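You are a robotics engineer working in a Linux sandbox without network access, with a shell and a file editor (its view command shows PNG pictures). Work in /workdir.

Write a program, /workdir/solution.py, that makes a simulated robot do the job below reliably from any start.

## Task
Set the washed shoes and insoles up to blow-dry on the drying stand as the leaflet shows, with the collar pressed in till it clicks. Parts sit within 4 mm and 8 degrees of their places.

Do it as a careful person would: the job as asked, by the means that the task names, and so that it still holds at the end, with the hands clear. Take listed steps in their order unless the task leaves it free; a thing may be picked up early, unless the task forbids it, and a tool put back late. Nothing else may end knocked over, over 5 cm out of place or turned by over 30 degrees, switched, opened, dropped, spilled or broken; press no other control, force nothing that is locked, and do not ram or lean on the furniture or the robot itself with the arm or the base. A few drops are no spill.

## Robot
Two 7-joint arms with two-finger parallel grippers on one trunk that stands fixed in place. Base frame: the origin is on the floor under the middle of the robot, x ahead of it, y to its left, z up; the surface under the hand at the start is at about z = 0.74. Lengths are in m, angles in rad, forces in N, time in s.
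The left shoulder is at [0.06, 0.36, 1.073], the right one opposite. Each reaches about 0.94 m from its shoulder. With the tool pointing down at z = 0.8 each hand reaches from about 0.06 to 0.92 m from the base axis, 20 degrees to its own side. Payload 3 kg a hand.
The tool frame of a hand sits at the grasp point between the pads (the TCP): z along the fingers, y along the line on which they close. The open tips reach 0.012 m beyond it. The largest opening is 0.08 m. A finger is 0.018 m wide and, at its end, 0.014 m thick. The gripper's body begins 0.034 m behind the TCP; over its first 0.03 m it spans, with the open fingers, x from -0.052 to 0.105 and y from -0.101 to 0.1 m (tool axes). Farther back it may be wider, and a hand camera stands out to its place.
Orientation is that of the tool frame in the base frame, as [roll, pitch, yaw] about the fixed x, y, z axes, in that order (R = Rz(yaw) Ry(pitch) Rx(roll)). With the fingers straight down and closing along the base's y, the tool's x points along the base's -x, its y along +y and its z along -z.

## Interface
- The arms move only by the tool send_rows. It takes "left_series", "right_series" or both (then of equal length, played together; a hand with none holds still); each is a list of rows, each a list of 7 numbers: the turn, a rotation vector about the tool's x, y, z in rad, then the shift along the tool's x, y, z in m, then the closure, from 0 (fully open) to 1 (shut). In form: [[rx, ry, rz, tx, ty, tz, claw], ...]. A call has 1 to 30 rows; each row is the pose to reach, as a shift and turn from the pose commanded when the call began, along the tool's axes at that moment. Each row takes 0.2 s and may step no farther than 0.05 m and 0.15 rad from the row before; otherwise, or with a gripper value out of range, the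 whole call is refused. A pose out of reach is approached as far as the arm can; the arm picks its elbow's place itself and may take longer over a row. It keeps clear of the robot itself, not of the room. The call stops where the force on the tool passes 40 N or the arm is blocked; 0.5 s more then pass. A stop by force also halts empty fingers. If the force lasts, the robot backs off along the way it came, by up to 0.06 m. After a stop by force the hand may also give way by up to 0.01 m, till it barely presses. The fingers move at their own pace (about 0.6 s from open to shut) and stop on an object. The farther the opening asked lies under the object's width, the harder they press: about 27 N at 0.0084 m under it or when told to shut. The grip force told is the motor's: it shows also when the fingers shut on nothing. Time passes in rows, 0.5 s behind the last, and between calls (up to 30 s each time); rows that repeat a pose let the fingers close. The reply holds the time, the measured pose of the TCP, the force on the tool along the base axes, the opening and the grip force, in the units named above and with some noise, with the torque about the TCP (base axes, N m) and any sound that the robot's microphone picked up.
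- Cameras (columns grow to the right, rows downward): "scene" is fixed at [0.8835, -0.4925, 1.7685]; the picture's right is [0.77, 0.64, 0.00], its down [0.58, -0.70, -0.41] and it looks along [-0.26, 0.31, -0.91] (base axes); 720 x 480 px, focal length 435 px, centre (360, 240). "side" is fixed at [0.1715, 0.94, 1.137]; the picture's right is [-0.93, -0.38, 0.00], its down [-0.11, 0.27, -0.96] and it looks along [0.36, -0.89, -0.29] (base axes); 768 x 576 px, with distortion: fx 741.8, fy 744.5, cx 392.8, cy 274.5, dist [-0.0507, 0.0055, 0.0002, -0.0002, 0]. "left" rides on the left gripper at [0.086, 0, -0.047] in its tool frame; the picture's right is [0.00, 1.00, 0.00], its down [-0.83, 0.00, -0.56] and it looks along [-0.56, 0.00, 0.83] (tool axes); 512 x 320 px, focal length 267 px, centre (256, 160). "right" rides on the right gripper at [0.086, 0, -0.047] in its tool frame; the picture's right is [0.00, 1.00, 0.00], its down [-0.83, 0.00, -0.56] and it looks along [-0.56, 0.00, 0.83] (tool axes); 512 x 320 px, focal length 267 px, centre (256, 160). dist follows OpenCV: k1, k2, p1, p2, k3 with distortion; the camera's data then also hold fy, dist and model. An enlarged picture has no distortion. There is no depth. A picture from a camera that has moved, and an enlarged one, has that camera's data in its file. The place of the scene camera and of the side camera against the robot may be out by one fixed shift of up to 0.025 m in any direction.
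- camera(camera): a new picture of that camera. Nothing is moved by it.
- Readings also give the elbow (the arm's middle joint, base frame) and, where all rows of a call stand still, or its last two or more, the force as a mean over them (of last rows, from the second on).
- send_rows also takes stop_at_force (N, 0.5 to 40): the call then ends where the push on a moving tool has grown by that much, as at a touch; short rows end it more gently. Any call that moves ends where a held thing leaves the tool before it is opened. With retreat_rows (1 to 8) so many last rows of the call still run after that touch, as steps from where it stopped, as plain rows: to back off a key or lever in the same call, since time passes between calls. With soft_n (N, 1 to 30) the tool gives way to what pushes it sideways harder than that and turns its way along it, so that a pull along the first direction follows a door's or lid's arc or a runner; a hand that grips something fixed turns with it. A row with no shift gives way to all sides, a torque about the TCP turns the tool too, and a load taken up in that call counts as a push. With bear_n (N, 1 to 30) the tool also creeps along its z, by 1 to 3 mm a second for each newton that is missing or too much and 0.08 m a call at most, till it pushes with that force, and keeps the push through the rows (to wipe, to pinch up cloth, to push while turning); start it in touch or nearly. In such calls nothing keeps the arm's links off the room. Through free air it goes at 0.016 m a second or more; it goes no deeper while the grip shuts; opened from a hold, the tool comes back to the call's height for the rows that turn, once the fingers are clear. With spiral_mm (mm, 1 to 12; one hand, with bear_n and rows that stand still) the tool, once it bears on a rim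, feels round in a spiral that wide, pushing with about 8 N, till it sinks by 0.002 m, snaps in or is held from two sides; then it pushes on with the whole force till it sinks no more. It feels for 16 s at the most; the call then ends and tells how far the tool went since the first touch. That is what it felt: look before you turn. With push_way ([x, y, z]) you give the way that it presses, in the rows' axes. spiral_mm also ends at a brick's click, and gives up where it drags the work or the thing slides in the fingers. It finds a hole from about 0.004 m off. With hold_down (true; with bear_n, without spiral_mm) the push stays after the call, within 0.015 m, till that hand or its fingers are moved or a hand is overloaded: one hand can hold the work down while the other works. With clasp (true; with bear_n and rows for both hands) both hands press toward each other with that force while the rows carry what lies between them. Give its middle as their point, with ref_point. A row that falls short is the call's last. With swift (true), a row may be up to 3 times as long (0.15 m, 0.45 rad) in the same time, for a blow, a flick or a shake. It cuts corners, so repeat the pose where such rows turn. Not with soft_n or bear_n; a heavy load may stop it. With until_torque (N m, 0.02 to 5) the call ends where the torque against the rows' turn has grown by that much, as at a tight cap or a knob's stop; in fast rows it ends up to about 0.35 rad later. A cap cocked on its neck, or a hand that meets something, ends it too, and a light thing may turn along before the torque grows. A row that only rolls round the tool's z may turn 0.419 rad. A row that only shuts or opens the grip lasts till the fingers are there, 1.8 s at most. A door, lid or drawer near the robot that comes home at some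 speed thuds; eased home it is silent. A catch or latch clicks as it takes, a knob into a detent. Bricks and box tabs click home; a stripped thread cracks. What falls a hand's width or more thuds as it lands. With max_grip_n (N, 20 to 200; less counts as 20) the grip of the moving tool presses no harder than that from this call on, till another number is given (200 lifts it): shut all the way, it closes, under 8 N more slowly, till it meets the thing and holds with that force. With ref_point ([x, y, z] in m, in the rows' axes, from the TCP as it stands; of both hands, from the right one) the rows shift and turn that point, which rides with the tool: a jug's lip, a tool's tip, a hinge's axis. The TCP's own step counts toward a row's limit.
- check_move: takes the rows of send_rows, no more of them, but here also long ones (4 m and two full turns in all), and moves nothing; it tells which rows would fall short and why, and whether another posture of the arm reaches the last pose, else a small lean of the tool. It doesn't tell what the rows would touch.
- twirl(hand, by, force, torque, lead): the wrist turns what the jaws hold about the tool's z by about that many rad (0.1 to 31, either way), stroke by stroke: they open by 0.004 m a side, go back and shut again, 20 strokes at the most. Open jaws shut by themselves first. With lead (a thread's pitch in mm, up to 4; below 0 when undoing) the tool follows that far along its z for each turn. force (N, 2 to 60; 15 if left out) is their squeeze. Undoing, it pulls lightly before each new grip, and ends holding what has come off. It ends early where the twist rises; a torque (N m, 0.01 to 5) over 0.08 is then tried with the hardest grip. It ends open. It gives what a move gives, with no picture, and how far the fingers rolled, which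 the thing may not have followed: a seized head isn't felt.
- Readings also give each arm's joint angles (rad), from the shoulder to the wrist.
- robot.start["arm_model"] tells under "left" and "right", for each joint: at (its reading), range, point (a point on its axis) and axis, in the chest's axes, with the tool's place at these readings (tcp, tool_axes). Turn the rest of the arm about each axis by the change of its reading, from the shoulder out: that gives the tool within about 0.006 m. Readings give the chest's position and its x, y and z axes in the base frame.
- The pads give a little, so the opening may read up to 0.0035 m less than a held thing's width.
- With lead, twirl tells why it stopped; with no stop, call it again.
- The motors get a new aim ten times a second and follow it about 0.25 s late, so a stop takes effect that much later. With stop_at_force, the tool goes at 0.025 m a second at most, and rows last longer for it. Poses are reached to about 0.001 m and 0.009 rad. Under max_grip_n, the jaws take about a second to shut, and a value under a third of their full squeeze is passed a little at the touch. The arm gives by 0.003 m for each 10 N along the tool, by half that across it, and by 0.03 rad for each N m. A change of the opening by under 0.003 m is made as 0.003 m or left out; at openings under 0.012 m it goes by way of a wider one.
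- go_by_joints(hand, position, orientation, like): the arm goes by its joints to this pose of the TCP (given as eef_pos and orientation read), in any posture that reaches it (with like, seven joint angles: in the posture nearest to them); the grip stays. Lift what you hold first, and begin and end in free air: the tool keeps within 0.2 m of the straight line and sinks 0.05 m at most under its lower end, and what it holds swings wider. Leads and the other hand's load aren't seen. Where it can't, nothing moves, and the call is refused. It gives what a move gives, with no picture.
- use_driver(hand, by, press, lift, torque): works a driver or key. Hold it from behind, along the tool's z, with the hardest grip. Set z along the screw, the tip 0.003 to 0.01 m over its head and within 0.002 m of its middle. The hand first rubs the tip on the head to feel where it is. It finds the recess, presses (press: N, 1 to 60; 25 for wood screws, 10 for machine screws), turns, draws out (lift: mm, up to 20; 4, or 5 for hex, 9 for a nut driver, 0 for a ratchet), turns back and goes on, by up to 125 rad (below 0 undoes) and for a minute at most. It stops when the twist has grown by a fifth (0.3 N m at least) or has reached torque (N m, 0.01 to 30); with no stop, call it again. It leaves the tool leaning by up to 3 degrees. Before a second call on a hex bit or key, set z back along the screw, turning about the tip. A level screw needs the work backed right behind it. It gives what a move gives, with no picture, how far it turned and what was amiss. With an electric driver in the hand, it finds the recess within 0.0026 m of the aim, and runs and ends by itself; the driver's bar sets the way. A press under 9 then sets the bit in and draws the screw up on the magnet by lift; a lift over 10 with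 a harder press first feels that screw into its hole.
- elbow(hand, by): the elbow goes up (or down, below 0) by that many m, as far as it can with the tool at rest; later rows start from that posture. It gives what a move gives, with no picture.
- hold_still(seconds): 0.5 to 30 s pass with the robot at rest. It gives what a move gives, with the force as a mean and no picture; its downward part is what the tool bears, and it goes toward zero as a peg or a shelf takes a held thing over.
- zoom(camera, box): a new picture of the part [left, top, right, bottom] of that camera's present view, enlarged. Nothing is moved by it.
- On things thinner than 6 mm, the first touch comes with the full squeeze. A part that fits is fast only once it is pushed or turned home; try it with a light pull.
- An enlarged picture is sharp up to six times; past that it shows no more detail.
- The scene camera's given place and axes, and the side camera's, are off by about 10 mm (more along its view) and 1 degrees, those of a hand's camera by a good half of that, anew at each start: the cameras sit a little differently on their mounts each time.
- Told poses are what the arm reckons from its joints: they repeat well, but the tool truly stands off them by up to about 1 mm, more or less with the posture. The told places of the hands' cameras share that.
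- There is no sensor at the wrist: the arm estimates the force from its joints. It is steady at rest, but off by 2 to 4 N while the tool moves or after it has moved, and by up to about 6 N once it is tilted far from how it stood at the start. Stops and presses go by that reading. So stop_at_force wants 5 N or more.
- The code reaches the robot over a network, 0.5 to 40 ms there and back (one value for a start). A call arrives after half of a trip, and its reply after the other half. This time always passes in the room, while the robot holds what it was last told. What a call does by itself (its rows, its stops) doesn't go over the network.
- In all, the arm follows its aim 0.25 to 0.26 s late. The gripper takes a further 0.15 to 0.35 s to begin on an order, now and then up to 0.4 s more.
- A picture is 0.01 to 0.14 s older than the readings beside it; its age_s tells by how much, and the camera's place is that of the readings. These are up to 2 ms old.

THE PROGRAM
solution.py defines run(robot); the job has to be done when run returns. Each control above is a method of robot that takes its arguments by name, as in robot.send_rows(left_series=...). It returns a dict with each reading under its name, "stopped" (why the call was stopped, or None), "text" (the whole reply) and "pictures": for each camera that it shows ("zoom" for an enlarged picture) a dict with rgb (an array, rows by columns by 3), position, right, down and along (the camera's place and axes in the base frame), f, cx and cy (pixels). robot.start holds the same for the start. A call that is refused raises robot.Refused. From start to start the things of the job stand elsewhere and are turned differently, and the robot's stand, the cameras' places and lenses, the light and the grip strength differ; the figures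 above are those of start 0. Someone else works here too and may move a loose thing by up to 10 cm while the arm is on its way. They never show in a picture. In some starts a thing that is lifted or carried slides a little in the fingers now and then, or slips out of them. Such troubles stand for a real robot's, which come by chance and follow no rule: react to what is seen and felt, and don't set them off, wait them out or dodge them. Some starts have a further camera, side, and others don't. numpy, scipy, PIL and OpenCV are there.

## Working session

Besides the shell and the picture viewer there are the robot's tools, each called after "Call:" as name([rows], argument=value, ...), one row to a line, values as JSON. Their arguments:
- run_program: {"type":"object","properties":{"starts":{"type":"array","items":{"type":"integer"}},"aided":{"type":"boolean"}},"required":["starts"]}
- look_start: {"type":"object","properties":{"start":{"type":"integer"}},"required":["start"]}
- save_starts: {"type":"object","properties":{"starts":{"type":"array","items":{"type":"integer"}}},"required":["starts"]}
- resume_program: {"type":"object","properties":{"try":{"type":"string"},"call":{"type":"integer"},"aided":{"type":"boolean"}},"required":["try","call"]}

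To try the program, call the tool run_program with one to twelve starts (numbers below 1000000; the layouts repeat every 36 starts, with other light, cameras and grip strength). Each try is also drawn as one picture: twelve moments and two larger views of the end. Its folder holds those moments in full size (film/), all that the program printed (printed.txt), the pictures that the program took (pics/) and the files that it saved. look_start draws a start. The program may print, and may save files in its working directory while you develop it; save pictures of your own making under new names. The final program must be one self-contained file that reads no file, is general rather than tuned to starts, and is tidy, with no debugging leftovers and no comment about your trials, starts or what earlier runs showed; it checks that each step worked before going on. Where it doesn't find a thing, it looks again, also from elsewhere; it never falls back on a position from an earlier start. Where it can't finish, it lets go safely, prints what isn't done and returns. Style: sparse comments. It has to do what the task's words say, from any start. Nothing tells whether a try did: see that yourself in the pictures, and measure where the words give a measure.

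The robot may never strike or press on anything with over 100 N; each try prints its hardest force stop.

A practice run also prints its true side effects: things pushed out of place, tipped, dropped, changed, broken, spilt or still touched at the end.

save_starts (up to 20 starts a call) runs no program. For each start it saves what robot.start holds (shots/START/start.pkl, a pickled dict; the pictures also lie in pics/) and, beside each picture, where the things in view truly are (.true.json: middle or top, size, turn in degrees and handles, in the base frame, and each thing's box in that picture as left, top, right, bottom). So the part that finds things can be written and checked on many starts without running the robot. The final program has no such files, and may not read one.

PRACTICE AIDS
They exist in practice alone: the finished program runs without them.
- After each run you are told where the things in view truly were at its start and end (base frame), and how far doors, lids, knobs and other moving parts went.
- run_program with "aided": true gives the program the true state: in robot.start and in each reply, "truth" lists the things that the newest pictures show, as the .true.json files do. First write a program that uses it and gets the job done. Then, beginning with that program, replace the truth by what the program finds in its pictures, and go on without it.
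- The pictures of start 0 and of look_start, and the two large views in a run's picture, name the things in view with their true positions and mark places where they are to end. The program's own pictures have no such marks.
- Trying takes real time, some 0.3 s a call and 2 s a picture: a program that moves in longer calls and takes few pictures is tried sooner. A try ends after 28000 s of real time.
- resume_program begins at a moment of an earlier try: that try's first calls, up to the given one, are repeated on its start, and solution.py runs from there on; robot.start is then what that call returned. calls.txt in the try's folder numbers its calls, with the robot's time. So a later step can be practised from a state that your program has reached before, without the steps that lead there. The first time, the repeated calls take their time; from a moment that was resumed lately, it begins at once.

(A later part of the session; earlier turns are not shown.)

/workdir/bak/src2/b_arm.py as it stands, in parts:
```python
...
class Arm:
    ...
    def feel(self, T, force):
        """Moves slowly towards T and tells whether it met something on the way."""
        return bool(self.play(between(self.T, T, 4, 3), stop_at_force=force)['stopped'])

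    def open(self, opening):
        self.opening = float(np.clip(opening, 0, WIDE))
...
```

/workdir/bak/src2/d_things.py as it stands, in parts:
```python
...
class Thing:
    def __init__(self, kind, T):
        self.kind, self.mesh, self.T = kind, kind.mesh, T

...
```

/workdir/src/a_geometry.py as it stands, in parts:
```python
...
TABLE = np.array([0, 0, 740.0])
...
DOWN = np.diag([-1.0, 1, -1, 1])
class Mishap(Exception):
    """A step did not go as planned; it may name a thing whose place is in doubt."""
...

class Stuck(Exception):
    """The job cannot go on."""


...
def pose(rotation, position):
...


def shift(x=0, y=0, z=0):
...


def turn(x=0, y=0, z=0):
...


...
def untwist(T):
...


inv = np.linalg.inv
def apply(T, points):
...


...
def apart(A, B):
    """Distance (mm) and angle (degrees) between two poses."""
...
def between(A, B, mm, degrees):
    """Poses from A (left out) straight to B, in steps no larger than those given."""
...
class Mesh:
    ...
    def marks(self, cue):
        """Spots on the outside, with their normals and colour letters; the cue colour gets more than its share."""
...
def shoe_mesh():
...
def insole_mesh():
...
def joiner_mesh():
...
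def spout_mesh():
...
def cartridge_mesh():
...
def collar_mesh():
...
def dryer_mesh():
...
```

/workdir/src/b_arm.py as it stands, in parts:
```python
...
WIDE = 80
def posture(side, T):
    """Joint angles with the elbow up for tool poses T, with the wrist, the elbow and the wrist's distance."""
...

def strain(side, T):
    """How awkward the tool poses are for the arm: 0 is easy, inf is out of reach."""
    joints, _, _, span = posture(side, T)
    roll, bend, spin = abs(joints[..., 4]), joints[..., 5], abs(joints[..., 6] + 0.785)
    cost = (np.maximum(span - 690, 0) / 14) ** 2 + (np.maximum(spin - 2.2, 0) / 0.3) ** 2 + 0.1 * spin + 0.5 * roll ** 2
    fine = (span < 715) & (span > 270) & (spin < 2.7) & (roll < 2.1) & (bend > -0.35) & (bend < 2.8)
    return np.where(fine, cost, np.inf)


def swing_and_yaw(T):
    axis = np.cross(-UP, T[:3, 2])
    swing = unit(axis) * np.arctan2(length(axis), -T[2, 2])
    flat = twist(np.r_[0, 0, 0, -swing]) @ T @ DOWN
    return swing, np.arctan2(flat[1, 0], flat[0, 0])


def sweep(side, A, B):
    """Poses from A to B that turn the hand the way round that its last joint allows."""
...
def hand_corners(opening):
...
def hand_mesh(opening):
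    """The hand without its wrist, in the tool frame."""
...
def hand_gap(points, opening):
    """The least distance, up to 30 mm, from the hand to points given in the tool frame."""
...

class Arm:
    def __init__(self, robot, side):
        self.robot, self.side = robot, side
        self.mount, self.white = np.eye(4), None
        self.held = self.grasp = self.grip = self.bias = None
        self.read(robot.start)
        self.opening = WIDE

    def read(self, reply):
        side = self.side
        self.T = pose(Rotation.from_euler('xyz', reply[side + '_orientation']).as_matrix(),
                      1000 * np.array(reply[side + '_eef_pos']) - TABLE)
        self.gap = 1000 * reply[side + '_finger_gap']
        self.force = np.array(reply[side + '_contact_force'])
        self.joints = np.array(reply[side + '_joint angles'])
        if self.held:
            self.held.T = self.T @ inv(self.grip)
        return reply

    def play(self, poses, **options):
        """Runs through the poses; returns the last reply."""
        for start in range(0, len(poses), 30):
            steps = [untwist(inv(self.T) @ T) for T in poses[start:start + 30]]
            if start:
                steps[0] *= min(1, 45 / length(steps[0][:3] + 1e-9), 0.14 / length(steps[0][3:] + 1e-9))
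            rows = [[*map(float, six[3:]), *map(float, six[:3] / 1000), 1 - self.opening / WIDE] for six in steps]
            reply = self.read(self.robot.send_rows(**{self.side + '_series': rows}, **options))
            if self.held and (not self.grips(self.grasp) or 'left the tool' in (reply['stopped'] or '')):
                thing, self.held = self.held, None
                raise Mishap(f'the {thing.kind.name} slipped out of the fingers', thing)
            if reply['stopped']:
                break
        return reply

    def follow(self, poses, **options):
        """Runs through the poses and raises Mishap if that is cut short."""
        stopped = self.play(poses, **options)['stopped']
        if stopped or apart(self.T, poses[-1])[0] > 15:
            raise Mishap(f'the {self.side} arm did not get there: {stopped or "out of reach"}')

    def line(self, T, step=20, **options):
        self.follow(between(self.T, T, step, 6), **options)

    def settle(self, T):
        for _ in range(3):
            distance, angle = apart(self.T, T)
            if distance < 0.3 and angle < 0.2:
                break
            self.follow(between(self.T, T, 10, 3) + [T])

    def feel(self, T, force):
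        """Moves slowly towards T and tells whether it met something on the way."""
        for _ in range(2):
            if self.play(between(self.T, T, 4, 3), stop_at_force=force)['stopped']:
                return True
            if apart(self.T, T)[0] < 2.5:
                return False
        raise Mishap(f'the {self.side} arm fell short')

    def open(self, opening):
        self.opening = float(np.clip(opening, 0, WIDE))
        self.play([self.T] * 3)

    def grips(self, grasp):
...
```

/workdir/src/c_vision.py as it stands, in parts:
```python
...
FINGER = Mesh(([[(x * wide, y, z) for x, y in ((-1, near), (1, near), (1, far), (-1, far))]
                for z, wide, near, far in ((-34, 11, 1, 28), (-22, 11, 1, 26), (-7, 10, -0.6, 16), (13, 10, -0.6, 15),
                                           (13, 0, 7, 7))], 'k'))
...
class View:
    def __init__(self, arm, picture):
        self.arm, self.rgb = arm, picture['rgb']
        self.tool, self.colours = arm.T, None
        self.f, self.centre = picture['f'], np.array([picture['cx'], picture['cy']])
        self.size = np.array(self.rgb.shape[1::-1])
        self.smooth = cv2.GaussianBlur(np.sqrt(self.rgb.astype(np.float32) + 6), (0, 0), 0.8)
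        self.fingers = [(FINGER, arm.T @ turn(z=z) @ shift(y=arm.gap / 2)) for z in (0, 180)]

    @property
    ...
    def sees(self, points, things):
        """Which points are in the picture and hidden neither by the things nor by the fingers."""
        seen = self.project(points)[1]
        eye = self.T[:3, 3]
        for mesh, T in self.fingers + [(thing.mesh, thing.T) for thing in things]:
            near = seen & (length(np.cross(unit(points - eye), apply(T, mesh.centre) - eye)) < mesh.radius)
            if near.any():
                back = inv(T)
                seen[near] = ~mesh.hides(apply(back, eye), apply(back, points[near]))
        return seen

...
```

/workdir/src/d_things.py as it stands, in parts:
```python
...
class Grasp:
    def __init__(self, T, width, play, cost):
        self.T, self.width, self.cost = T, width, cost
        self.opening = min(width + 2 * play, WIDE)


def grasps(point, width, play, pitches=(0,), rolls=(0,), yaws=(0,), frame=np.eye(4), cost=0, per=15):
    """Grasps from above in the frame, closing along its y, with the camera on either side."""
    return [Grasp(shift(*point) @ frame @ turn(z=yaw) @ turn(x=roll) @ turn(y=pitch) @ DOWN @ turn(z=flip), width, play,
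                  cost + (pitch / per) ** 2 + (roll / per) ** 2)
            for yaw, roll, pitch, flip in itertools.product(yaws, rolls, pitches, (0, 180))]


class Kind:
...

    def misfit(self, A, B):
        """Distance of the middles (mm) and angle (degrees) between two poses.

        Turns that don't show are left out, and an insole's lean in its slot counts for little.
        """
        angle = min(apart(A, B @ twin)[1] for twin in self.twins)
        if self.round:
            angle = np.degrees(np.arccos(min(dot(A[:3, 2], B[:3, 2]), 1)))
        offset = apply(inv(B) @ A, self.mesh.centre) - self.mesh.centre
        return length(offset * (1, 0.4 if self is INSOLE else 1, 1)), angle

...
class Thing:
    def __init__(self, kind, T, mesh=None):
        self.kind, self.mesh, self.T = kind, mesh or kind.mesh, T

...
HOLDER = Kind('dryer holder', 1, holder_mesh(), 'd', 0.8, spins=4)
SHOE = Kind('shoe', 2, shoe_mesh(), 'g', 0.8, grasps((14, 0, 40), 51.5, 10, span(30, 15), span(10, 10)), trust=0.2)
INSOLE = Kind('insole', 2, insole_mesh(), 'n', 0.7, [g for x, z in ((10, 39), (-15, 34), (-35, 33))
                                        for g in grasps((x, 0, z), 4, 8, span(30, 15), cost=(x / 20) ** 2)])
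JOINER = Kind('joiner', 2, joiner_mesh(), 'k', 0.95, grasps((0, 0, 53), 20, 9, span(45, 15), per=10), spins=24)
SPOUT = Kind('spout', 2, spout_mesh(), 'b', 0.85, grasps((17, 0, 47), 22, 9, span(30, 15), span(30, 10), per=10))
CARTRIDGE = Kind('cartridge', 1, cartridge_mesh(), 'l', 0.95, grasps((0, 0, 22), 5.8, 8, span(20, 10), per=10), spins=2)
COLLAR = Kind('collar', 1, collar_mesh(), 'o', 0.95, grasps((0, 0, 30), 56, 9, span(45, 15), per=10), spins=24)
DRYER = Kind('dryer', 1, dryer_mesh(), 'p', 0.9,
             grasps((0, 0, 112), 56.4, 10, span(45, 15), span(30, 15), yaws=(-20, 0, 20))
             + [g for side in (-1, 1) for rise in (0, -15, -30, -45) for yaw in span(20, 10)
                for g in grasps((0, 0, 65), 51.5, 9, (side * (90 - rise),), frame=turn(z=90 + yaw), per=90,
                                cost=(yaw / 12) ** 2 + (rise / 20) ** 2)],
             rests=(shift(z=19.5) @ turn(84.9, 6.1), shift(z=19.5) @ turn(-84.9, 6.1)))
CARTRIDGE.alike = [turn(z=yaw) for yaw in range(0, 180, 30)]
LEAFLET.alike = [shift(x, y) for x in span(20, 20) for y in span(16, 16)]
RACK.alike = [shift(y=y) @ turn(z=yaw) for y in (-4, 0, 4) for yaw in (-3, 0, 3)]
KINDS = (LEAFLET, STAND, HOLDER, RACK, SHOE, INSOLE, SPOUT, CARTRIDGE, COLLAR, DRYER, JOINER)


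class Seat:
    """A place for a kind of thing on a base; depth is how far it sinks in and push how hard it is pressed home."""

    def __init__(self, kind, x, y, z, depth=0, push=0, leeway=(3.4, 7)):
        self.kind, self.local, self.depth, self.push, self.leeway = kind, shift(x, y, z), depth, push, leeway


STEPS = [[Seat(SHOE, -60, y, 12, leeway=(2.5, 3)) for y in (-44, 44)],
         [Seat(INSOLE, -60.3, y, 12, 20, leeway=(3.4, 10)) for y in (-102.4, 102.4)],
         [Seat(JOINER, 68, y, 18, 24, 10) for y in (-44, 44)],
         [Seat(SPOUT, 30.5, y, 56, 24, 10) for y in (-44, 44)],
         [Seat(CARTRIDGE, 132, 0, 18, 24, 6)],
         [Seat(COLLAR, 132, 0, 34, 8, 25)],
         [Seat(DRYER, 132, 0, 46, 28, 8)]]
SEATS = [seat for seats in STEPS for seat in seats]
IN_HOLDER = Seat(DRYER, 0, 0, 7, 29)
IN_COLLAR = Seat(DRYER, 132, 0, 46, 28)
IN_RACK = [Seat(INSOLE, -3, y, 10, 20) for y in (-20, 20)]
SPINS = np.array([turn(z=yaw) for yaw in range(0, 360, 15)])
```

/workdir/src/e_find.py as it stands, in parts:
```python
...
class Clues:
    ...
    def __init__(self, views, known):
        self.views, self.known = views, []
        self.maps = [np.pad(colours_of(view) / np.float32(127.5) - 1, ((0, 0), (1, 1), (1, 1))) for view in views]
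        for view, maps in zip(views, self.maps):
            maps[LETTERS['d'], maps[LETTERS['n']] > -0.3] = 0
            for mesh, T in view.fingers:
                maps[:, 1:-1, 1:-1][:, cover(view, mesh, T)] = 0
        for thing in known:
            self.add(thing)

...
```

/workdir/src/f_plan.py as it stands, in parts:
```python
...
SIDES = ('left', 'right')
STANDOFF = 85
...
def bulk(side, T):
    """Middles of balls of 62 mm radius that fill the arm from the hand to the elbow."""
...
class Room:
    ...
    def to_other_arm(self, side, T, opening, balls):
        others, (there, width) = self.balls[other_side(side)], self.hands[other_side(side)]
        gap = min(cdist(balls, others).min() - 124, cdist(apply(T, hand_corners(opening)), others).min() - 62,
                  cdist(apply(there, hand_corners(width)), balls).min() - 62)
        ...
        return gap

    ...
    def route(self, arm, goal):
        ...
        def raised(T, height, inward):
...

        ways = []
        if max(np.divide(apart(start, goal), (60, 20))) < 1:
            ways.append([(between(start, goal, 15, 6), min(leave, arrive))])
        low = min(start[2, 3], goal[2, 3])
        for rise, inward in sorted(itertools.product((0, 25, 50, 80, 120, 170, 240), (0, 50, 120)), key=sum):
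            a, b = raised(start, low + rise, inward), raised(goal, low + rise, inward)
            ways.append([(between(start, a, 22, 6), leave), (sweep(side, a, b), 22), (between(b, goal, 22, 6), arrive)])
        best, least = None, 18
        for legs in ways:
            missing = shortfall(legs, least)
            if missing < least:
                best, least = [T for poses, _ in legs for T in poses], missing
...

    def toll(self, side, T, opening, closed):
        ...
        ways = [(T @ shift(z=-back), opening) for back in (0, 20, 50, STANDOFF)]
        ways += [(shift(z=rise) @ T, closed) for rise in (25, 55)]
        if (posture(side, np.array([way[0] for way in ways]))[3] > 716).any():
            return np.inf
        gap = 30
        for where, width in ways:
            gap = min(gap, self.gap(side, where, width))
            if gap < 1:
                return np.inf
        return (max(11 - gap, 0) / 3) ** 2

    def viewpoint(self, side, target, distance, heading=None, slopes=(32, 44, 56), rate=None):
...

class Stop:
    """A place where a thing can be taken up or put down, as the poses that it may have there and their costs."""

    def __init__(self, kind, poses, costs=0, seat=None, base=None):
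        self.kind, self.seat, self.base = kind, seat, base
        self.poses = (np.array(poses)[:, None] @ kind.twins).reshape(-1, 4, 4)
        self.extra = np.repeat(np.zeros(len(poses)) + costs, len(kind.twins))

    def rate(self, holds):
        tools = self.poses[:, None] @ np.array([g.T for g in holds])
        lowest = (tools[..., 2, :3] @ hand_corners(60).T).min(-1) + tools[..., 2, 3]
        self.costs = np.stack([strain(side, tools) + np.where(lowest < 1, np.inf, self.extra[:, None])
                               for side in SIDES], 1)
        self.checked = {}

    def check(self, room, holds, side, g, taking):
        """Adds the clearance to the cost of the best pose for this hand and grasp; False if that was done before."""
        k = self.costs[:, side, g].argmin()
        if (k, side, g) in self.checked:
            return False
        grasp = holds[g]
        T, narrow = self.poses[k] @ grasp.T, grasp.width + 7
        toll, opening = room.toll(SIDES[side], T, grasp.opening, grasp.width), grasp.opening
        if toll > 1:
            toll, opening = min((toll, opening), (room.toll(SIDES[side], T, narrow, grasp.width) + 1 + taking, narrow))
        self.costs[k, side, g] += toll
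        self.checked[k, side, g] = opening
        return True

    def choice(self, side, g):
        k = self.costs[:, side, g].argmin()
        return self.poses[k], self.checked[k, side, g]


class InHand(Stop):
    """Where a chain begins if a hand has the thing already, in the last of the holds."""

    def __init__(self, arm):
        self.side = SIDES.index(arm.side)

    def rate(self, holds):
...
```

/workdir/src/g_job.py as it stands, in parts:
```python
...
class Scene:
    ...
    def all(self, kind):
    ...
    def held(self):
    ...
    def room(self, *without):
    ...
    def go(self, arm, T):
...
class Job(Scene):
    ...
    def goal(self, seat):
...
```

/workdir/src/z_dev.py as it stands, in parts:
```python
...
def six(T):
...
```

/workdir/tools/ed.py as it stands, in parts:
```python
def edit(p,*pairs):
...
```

View /workdir/tmp/m.jpg

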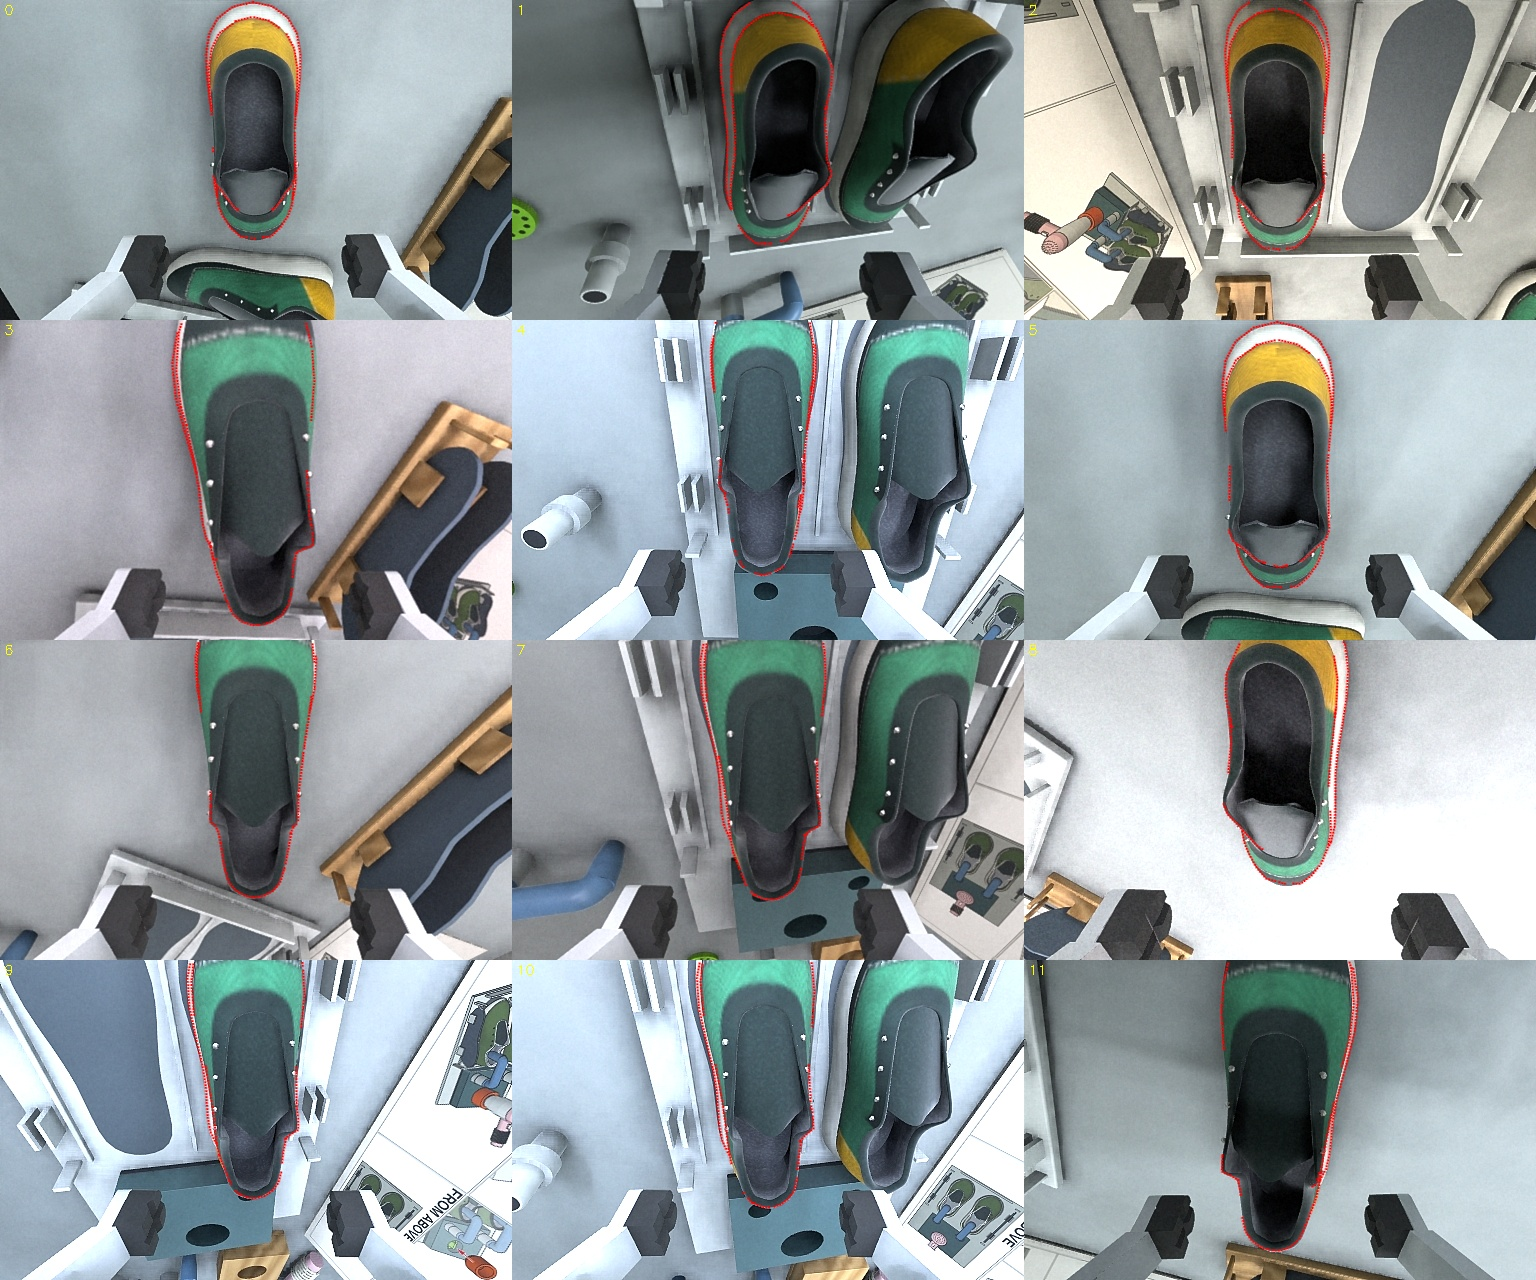

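```bash
cd /workdir && cat > tmp/e.py <<'E'
from tools.ed import *
# ---- arm
cut('b_arm.py','def strain(','def swing_and_yaw','''def excess(value, easy, scale):
    return (np.maximum(value - easy, 0) / scale) ** 2


def strain(side, T):
    """How awkward the tool poses are for the arm: 0 is easy, inf is out of reach."""
    joints, wrist, _, span = posture(side, T)
    across, roll, bend, spin = joints[..., 0], abs(joints[..., 4]), joints[..., 5], abs(joints[..., 6] + 0.785)
    cost = (excess(span, 690, 14) + excess(spin, 2.1, 0.3) + excess(280, wrist[..., 0], 25) + excess(across, 0.95, 0.1)
            + 0.1 * spin + 0.5 * roll ** 2)
    fine = (span < 715) & (span > 270) & (wrist[..., 0] > 200) & (across < 1.25)
    return np.where(fine & (spin < 2.7) & (roll < 2.1) & (bend > -0.35) & (bend < 2.8), cost, np.inf)


''')
cut('b_arm.py','class Arm:','    def line(','''class Arm:
    """grip is the tool's pose in the frame of the held thing; seen is the same as the hand's camera makes it out."""

    def __init__(self, robot, side):
        self.robot, self.side, self.partner = robot, side, None
        self.mount, self.white, self.opening = np.eye(4), None, WIDE
        self.held = self.grasp = self.grip = self.seen = self.clarity = None
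        self.read(robot.start)

    def read(self, reply):
        side = self.side
        self.T = pose(Rotation.from_euler('xyz', reply[side + '_orientation']).as_matrix(),
                      1000 * np.array(reply[side + '_eef_pos']) - TABLE)
        self.gap = 1000 * reply[side + '_finger_gap']
        self.force = np.array(reply[side + '_contact_force'])
        self.joints = np.array(reply[side + '_joint angles'])
        if self.held:
            self.held.T = self.T @ inv(self.grip)
            if not self.grips(self.grasp):
                thing, self.held = self.held, None
                raise Slip(f'the {thing.kind.name} slipped out of the fingers', thing)

    def play(self, poses, **options):
        """Runs through the poses as far as it can; returns the last reply."""
        for start in range(0, len(poses), 30):
            part = poses[start:start + 30]
            steps = [untwist(inv(self.T) @ T) for T in part]
            rows = [[*map(float, six[3:]), *map(float, six[:3] / 1000), 1 - self.opening / WIDE] for six in steps]
            reply = self.robot.send_rows(**{self.side + '_series': rows}, **options)
            if 'left the tool' in (reply['stopped'] or '') and self.held:
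                reply[self.side + '_finger_gap'] = 0
            self.read(reply)
            self.partner.read(reply)
            if reply['stopped'] or np.greater(apart(self.T, part[-1]), (10, 1.2)).any():
                break
        return reply

    def follow(self, poses, **options):
        """Runs through the poses and raises Mishap if that is cut short."""
        for start in range(0, len(poses), 26):
            part = poses[start:start + 26]
            stopped = self.play(between(self.T, part[0], 45, 8) + part[1:], **options)['stopped']
            if stopped or np.greater(apart(self.T, part[-1]), (15, 10)).any():
                raise Mishap(f'the {self.side} arm did not get there: {stopped or "out of reach"}')

''')
cut('b_arm.py','    def play(','    def follow(','''    def play(self, poses, **options):
        """Runs through up to 30 poses and returns the reply."""
        steps = [untwist(inv(self.T) @ T) for T in poses[:30]]
        rows = [[*map(float, six[3:]), *map(float, six[:3] / 1000), 1 - self.opening / WIDE] for six in steps]
        reply = self.robot.send_rows(**{self.side + '_series': rows}, **options)
        self.read(reply, 'left the tool' in (reply['stopped'] or ''))
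        self.partner.read(reply)
        return reply

''')
edit('b_arm.py',("def read(self, reply):","def read(self, reply, lost=False):"),("if not self.grips(self.grasp):","if lost or not self.grips(self.grasp):"),
("def follow(self, poses, **options):","def follow(self, poses):"),("part[1:], **options)","part[1:])"),
("""    def line(self, T, step=20, **options):
        self.follow(between(self.T, T, step, 6), **options)""","""    def line(self, T, step=20):
        self.follow(between(self.T, T, step, 6))"""))
cut('b_arm.py','        for _ in range(2):\n            if self.play(between(self.T, T, 4, 3)','    def open(','''        return bool(self.play(between(self.T, T, 4, 3), stop_at_force=force)['stopped'])

''')
edit('a_geometry.py',('''class Stuck(''','''class Slip(Mishap):
    """A thing has left the fingers."""


class Stuck('''))
edit('c_vision.py',('''        self.fingers = [(FINGER, arm.T @ turn(z=z) @ shift(y=arm.gap / 2)) for z in (0, 180)]
''','''        self.hands = [(FINGER, arm.T @ turn(z=z) @ shift(y=arm.gap / 2)) for z in (0, 180)]
        self.hands.append((hand_mesh(round(arm.partner.gap)), arm.partner.T))
'''),("self.fingers +","self.hands +"),("nor by the fingers","nor by the hands"))
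edit('e_find.py',("view.fingers","view.hands"))
# ---- things
cut('d_things.py','def grasps(','    def misfit','''def grasps(point, width, play, pitches=(0,), rolls=(0,), yaws=(0,), frame=np.eye(4), cost=0, per=(15, 15)):
    """Grasps from above in the frame, closing along its y, with the camera on either side."""
    return [Grasp(shift(*point) @ frame @ turn(z=yaw) @ turn(x=roll) @ turn(y=pitch) @ DOWN @ turn(z=flip), width, play,
                  cost + (pitch / per[0]) ** 2 + (roll / per[1]) ** 2)
            for yaw, roll, pitch, flip in itertools.product(yaws, rolls, pitches, (0, 180))]


def around(point, width, frame=np.eye(4), backs=(0,), pitches=range(0, 360, 15), yaws=(0,)):
    """Spare grasps from all round the closing line, with the pads drawn back by these amounts."""
    return [Grasp(g.T @ shift(z=-back), width, 9, 3 + back / 3, True)
            for g in grasps(point, width, 9, pitches, yaws=yaws, frame=frame) for back in backs]


class Kind:
    """cue is the colour that gives a thing away, and needs the least score of a sighting."""

    def __init__(self, name, count, mesh, cue, needs, candidates=(), spins=1, rests=(np.eye(4),), trust=1):
        self.name, self.count, self.mesh, self.cue, self.rests, self.trust = name, count, mesh, cue, rests, trust
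        self.needs, self.marks, self.alike = needs, mesh.marks(cue), [np.eye(4)]
        self.round, self.candidates = spins > 4, candidates
        self.twins = np.array([turn(z=360 * k / spins) for k in range(spins)])

    @functools.cache
    def holds(self, spare=False):
        """The grasps that leave room for the thing itself, with or without the spare ones."""
        return [g for g in self.candidates if g.spare <= spare and all(
            hand_gap(apply(inv(g.T @ shift(z=-back)), self.mesh.cloud), g.opening) > 1.2 for back in (0, 8, 20))]

''')
edit('d_things.py',('''    def __init__(self, T, width, play, cost):
        self.T, self.width, self.cost = T, width, cost
''','''    """A spare grasp serves to pick up what has fallen over, but not to seat it."""

    def __init__(self, T, width, play, cost, spare=False):
        self.T, self.width, self.cost, self.spare = T, width, cost, spare
'''),("def __init__(self, kind, T, mesh=None):\n        self.kind, self.mesh, self.T = kind, mesh or kind.mesh, T","def __init__(self, kind, T):\n        self.kind, self.mesh, self.T = kind, kind.mesh, T"))
cut('d_things.py',"SHOE = Kind(","CARTRIDGE.alike",'''SHOE = Kind('shoe', 2, shoe_mesh(), 'g', 0.8,
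            grasps((14, 0, 40), 51.5, 10, span(30, 15), span(10, 10), per=(15, 6))
            + around((-35, 0, 16), 66) + around((-50, 0, 18), 36, turn(x=90)), trust=0.2)
INSOLE = Kind('insole', 2, insole_mesh(), 'n', 0.7,
              [g for x, z in ((30, 48), (10, 39), (-15, 34), (-35, 33))
               for g in grasps((x, 0, z), 4, 8, span(30, 15), cost=(x / 20) ** 2)]
              + [g for x in (-45, -30) for g in around((x, 0, 20.6), 41.2, turn(x=90), (6, 11.3), (0, 180))]
              + around((-15, 0, 20), 4, backs=(12,), pitches=range(45, 316, 15)) + around((62, 0, 42), 4))
JOINER = Kind('joiner', 2, joiner_mesh(), 'k', 0.95,
              grasps((0, 0, 53), 20, 9, span(45, 15), per=(10, 10))
              + [g for z, width in ((53, 20), (31, 29), (9, 20))
                 for g in around((0, 0, z), width, backs=(0, 6), pitches=range(30, 181, 15))], spins=24)
SPOUT = Kind('spout', 2, spout_mesh(), 'b', 0.85,
             grasps((17, 0, 47), 22, 9, span(30, 15), span(30, 10), per=(10, 10))
             + around((37.5, 0, 12), 28, turn(z=90), (0, 6)) + around((-40.6, 0, 18), 22, turn(z=90), (0, 6))
             + around((-20, 0, 46), 22, turn(x=90), (0, 6)) + around((-20, 0, 46), 22))
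CARTRIDGE = Kind('cartridge', 1, cartridge_mesh(), 'l', 0.95,
                 grasps((0, 0, 22), 5.8, 8, span(20, 10), per=(10, 10))
                 + around((0, 0, 3), 44.2, backs=(0, 8), pitches=range(0, 360, 20), yaws=range(0, 180, 20)), spins=2)
COLLAR = Kind('collar', 1, collar_mesh(), 'o', 0.95,
              grasps((0, 0, 30), 56, 9, span(45, 15), per=(10, 10))
              + around((0, 0, 24), 56, backs=(0, 8), pitches=range(45, 181, 15)), spins=24)
DRYER = Kind('dryer', 1, dryer_mesh(), 'p', 0.9,
             grasps((0, 0, 112), 56.4, 10, span(45, 15), span(30, 15), yaws=(-20, 0, 20))
             + [g for side in (-1, 1) for rise in (0, -15, -30, -45) for yaw in span(20, 10)
                for g in grasps((0, 0, 65), 51.5, 9, (side * (90 - rise),), frame=turn(z=90 + yaw), per=(90, 90),
                                cost=(yaw / 12) ** 2 + (rise / 20) ** 2)]
             + around((0, 0, 15), 40, backs=(0, 6), pitches=range(60, 181, 20), yaws=range(0, 360, 30)),
             rests=(shift(z=19.5) @ turn(84.9, 6.1), shift(z=19.5) @ turn(-84.9, 6.1)))
''')
cut('d_things.py','class Seat:','SEATS =','''class Seat:
    """A place for a kind of thing on a base.

    depth is how far the thing sinks in, push how hard it is pressed home and sag how it settles when let go.
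    """

    def __init__(self, kind, x, y, z, depth=0, push=0, leeway=(3.4, 7), sag=np.eye(4)):
        self.kind, self.local, self.depth, self.push, self.sag = kind, shift(x, y, z), depth, push, sag
        self.leeway = np.array(leeway)


DROOP = shift(37.5, 0, -8.6) @ turn(y=-4) @ shift(-37.5, 0, 8.6)
STEPS = [[Seat(SHOE, -60, y, 12, leeway=(2.3, 2.5)) for y in (-44, 44)],
         [Seat(INSOLE, -60.3, y, 12, 20, leeway=(3, 10)) for y in (-102.4, 102.4)],
         [Seat(JOINER, 68, y, 18, 24, 10) for y in (-44, 44)],
         [Seat(SPOUT, 30.5, y, 56, 24, 10, (1.9, 4), DROOP) for y in (-44, 44)],
         [Seat(CARTRIDGE, 132, 0, 18, 24, 6, (3, 5))],
         [Seat(COLLAR, 132, 0, 34, 8, 25)],
         [Seat(DRYER, 132, 0, 46, 28, 8, (3, 5))]]
''')
# ---- plan
edit('f_plan.py',('''        ways += [(shift(z=rise) @ T, closed) for rise in (25, 55)]
        if (posture(side, np.array([way[0] for way in ways]))[3] > 716).any():
            return np.inf
        gap = 30
        for where, width in ways:
            gap = min(gap, self.gap(side, where, width))
            if gap < 1:
                return np.inf
        return (max(11 - gap, 0) / 3) ** 2
''','''        ways += [(shift(z=rise) @ T, closed) for rise in (25, 55)]
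        strains, gap = strain(side, np.array([way[0] for way in ways])), 30
        for where, width in ways:
            gap = min(gap, self.gap(side, where, width))
            if gap < 1 or np.isinf(strains).any():
                return np.inf
        return excess(11, gap, 3) + strains.max() - strains[0]
'''),
('''        gap = min(cdist(balls, others).min() - 124,''','''        gap = min(cdist(balls, others).min() - 160,'''))
cut('f_plan.py',"        ways = []\n        if max(np.divide","        best, least = None, 18",'''        ways = []
        if max(np.divide(apart(start, goal), (60, 20))) < 1:
            ways.append([(between(start, goal, 15, 6), min(leave, arrive))])
        exits = [start] if arm.held or leave > 12 else [start @ shift(z=-60), start]
        low = min(start[2, 3], goal[2, 3])
        for rise, inward in sorted(itertools.product((0, 25, 50, 80, 120, 170, 240), (0, 50, 120)), key=sum):
            for out in exits:
                a, b = raised(out, low + rise, inward), raised(goal, low + rise, inward)
                ways.append([(between(start, out, 15, 6) + between(out, a, 22, 6), leave), (sweep(side, a, b), 22),
                             (between(b, goal, 22, 6), arrive)])
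''')
cut('f_plan.py','class Stop:',None,'''class Stop:
    """A place where a thing can be taken up or put down, as the poses that it may have there and their costs.

    After rate, costs holds a lower bound for each pose, hand and grasp; check makes the best of them exact.
    """

    def __init__(self, kind, poses, costs=0, seat=None, base=None):
        self.kind, self.seat, self.base = kind, seat, base
        self.poses = (np.array(poses)[:, None] @ kind.twins).reshape(-1, 4, 4)
        self.extra = np.repeat(np.zeros(len(poses)) + costs, len(kind.twins))

    def rate(self, holds):
        tools = self.poses[:, None] @ np.array([g.T for g in holds])
        fine = (tools[..., 2, :3] @ hand_corners(60).T).min(-1) + tools[..., 2, 3] > 1
        fine &= [not (g.spare and self.seat) for g in holds]
        self.holds, self.checked = holds, {}
        self.costs = np.full((len(self.poses), 2, len(holds)), np.inf)
        for k, side in enumerate(SIDES):
            self.costs[:, k][fine] = strain(side, tools[fine])
        self.costs += self.extra[:, None, None]

    def check(self, room, side, g, taking):
        """Adds the clearance to the cost of the best pose for this hand and grasp; False if that was done before."""
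        k = self.costs[:, side, g].argmin()
        if (k, side, g) in self.checked:
            return False
        grasp = self.holds[g]
        T, narrow = self.poses[k] @ grasp.T, grasp.width + 7
        toll, opening = room.toll(SIDES[side], T, grasp.opening, grasp.width), grasp.opening
        if toll > 1:
            toll, opening = min((toll, opening), (room.toll(SIDES[side], T, narrow, grasp.width) + 1 + taking, narrow))
        self.costs[k, side, g] += toll
        self.checked[k, side, g] = opening
        return True

    def choice(self, side, g):
        """The thing's pose and the opening of the fingers."""
        k = self.costs[:, side, g].argmin()
        return self.poses[k], self.checked[k, side, g]


class InHand(Stop):
    """Where a chain begins if a hand has the thing already, in the last of the holds."""

    def __init__(self, arm):
        self.side = SIDES.index(arm.side)

    def rate(self, holds):
        self.costs = np.full((1, 2, len(holds)), np.inf)
        self.costs[0, self.side, -1] = 0

    def check(self, *_):
        return False


class Handover(Stop):
    """Where a chain begins if one hand takes the thing from the source and passes it to the other."""
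    TURNS = np.array([turn(z=yaw) @ turn(y=tilt) @ turn(z=spin) @ DOWN for yaw in range(0, 360, 20)
                      for tilt in (20, 40, 60, 80, 95) for spin in range(0, 360, 30)])
    SPOTS = sorted(itertools.product((500,), (0, -120, 120), (200, 300)), key=lambda s: abs(s[1]) + 3 * s[2])

    def __init__(self, kind, source):
        self.kind, self.source = kind, source

    def rate(self, holds):
        self.source.rate(holds)
        self.holds, self.checked = holds, {}
        tools = np.array([g.T for g in holds])
        self.takers = [k for k, g in enumerate(holds) if not g.spare]
        facing = np.einsum('gi,tli->gtl', tools[:, :3, 2], (self.kind.twins[:, None] @ tools[self.takers])[..., :3, 2])
        self.pairs = np.where(facing < 0.3, 22 + 3 * facing, np.inf) + np.array([g.cost for g in holds])[:, None, None]
        self.pairs = np.stack([self.pairs, self.pairs])
        self.costs = np.full((len(self.kind.twins), 2, len(holds)), np.inf)
        for side in (0, 1):
            self.costs[:, side, self.takers] = self.totals(side).min(0)

    def totals(self, side):
        """The costs by the giver's grasp, the twin and the taker's grasp."""
        return self.source.costs[:, 1 - side].min(0)[:, None, None] + self.pairs[side]

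    def best(self, side, g):
        totals = self.totals(side)[..., self.takers.index(g)]
        return np.unravel_index(totals.argmin(), totals.shape)

    def check(self, room, side, g, _):
        pick, twin = self.best(side, g)
        if not self.source.check(room, 1 - side, pick, True):
            if (side, pick, twin, g) in self.checked:
                return False
            cost, self.checked[side, pick, twin, g] = self.meeting(room, side, self.holds[pick], twin, self.holds[g])
            self.pairs[side, pick, twin, self.takers.index(g)] += cost
        self.costs[:, side, self.takers] = self.totals(side).min(0)
        return True

    def meeting(self, room, side, pick, twin, grasp):
        """The cost of passing the thing between these grasps, and the giver's pose for it."""
        giver, taker = SIDES[1 - side], SIDES[side]
        relative, gap = inv(pick.T) @ self.kind.twins[twin] @ grasp.T, 30
        for own, other in ((0, 0), (0, 25), (25, 0), (0, 55), (55, 0)):
            T = shift(z=other) @ inv(relative) @ shift(z=-own)
            gap = min(gap, hand_gap(apply(T, hand_mesh(round(pick.opening)).cloud[::3]), grasp.opening))
            if gap < 6:
                return np.inf, None
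        for spot in self.SPOTS:
            poses = shift(*spot) @ self.TURNS
            ways = [(giver, poses), (giver, poses @ shift(z=-STANDOFF)),
                    (taker, poses @ relative), (taker, poses @ relative @ shift(z=-STANDOFF))]
            costs = sum(strain(arm, T) + excess(T[:, 2, 2], -0.5, 0.4) for arm, T in ways) / 2
            for k in np.argsort(costs)[:25]:
                if np.isfinite(costs[k]) and all(room.gap(arm, T[k], WIDE) > 25 for arm, T in ways) and cdist(
                        bulk(giver, poses[k])[1:], bulk(taker, poses[k] @ relative)[1:]).min() > 230:
                    return costs[k] + excess(16, gap, 3), poses[k]
        return np.inf, None

    def choice(self, side, g):
        """The giver's grasp and pose, and the twin that the taker goes by."""
        pick, twin = self.best(side, g)
        return pick, self.checked[side, pick, twin, g], self.kind.twins[twin]


def cheapest(room, holds, prices, stops, bound=np.inf):
    """The best chain of up to three carries from the first stop to the second, as its cost and its carries.

    A carry is (from, to, side, grasp). Clearances are worked out only for chains that look best.
    """
    for stop in stops:
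        stop.rate(holds)
    least = np.array([stop.costs.min(0).ravel() for stop in stops])
    legs = np.array([(least + row + prices).min(1) for row in least])
    np.fill_diagonal(legs, 0)
    while True:
        onward = legs.copy()
        onward[1:, 0] = np.inf
        totals = onward[0][:, None] + onward + onward[:, 1]
        a, b = np.unravel_index(totals.argmin(), totals.shape)
        if not totals[a, b] < bound:
            return np.inf, []
        chain = list(dict.fromkeys([0, a, b, 1]))
        carries = [(m, n, *divmod((least[m] + least[n] + prices).argmin(), len(holds)))
                   for m, n in zip(chain, chain[1:])]
        for m, side, g in [(m, side, g) for *ends, side, g in carries for m in ends[::-1]]:
            if stops[m].check(room, side, g, m == 0):
                least[m] = stops[m].costs.min(0).ravel()
                legs[m] = legs[:, m] = (least + least[m] + prices).min(1)
                legs[m, m] = 0
                break
        else:
            return totals[a, b], [(stops[m], stops[n], side, g) for m, n, side, g in carries]
''')
E
./py tmp/e.py; grep -n "\.grasps\|\.bias" src/*.py
```

```text
src/g_job.py:118:        if fallen and kind.grasps:
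src/g_job.py:235:        kind, room, holds = thing.kind, self.room(thing), thing.kind.grasps
src/g_job.py:281:        arm.held, arm.grasp, arm.grip, arm.bias = thing, grasp, grasp.T, np.eye(4)
src/g_job.py:287:            arm.bias, arm.grip = inv(arm.grip) @ grasp.T, grasp.T
src/g_job.py:296:        arm.grip = inv(thing.T) @ arm.T @ arm.bias
```

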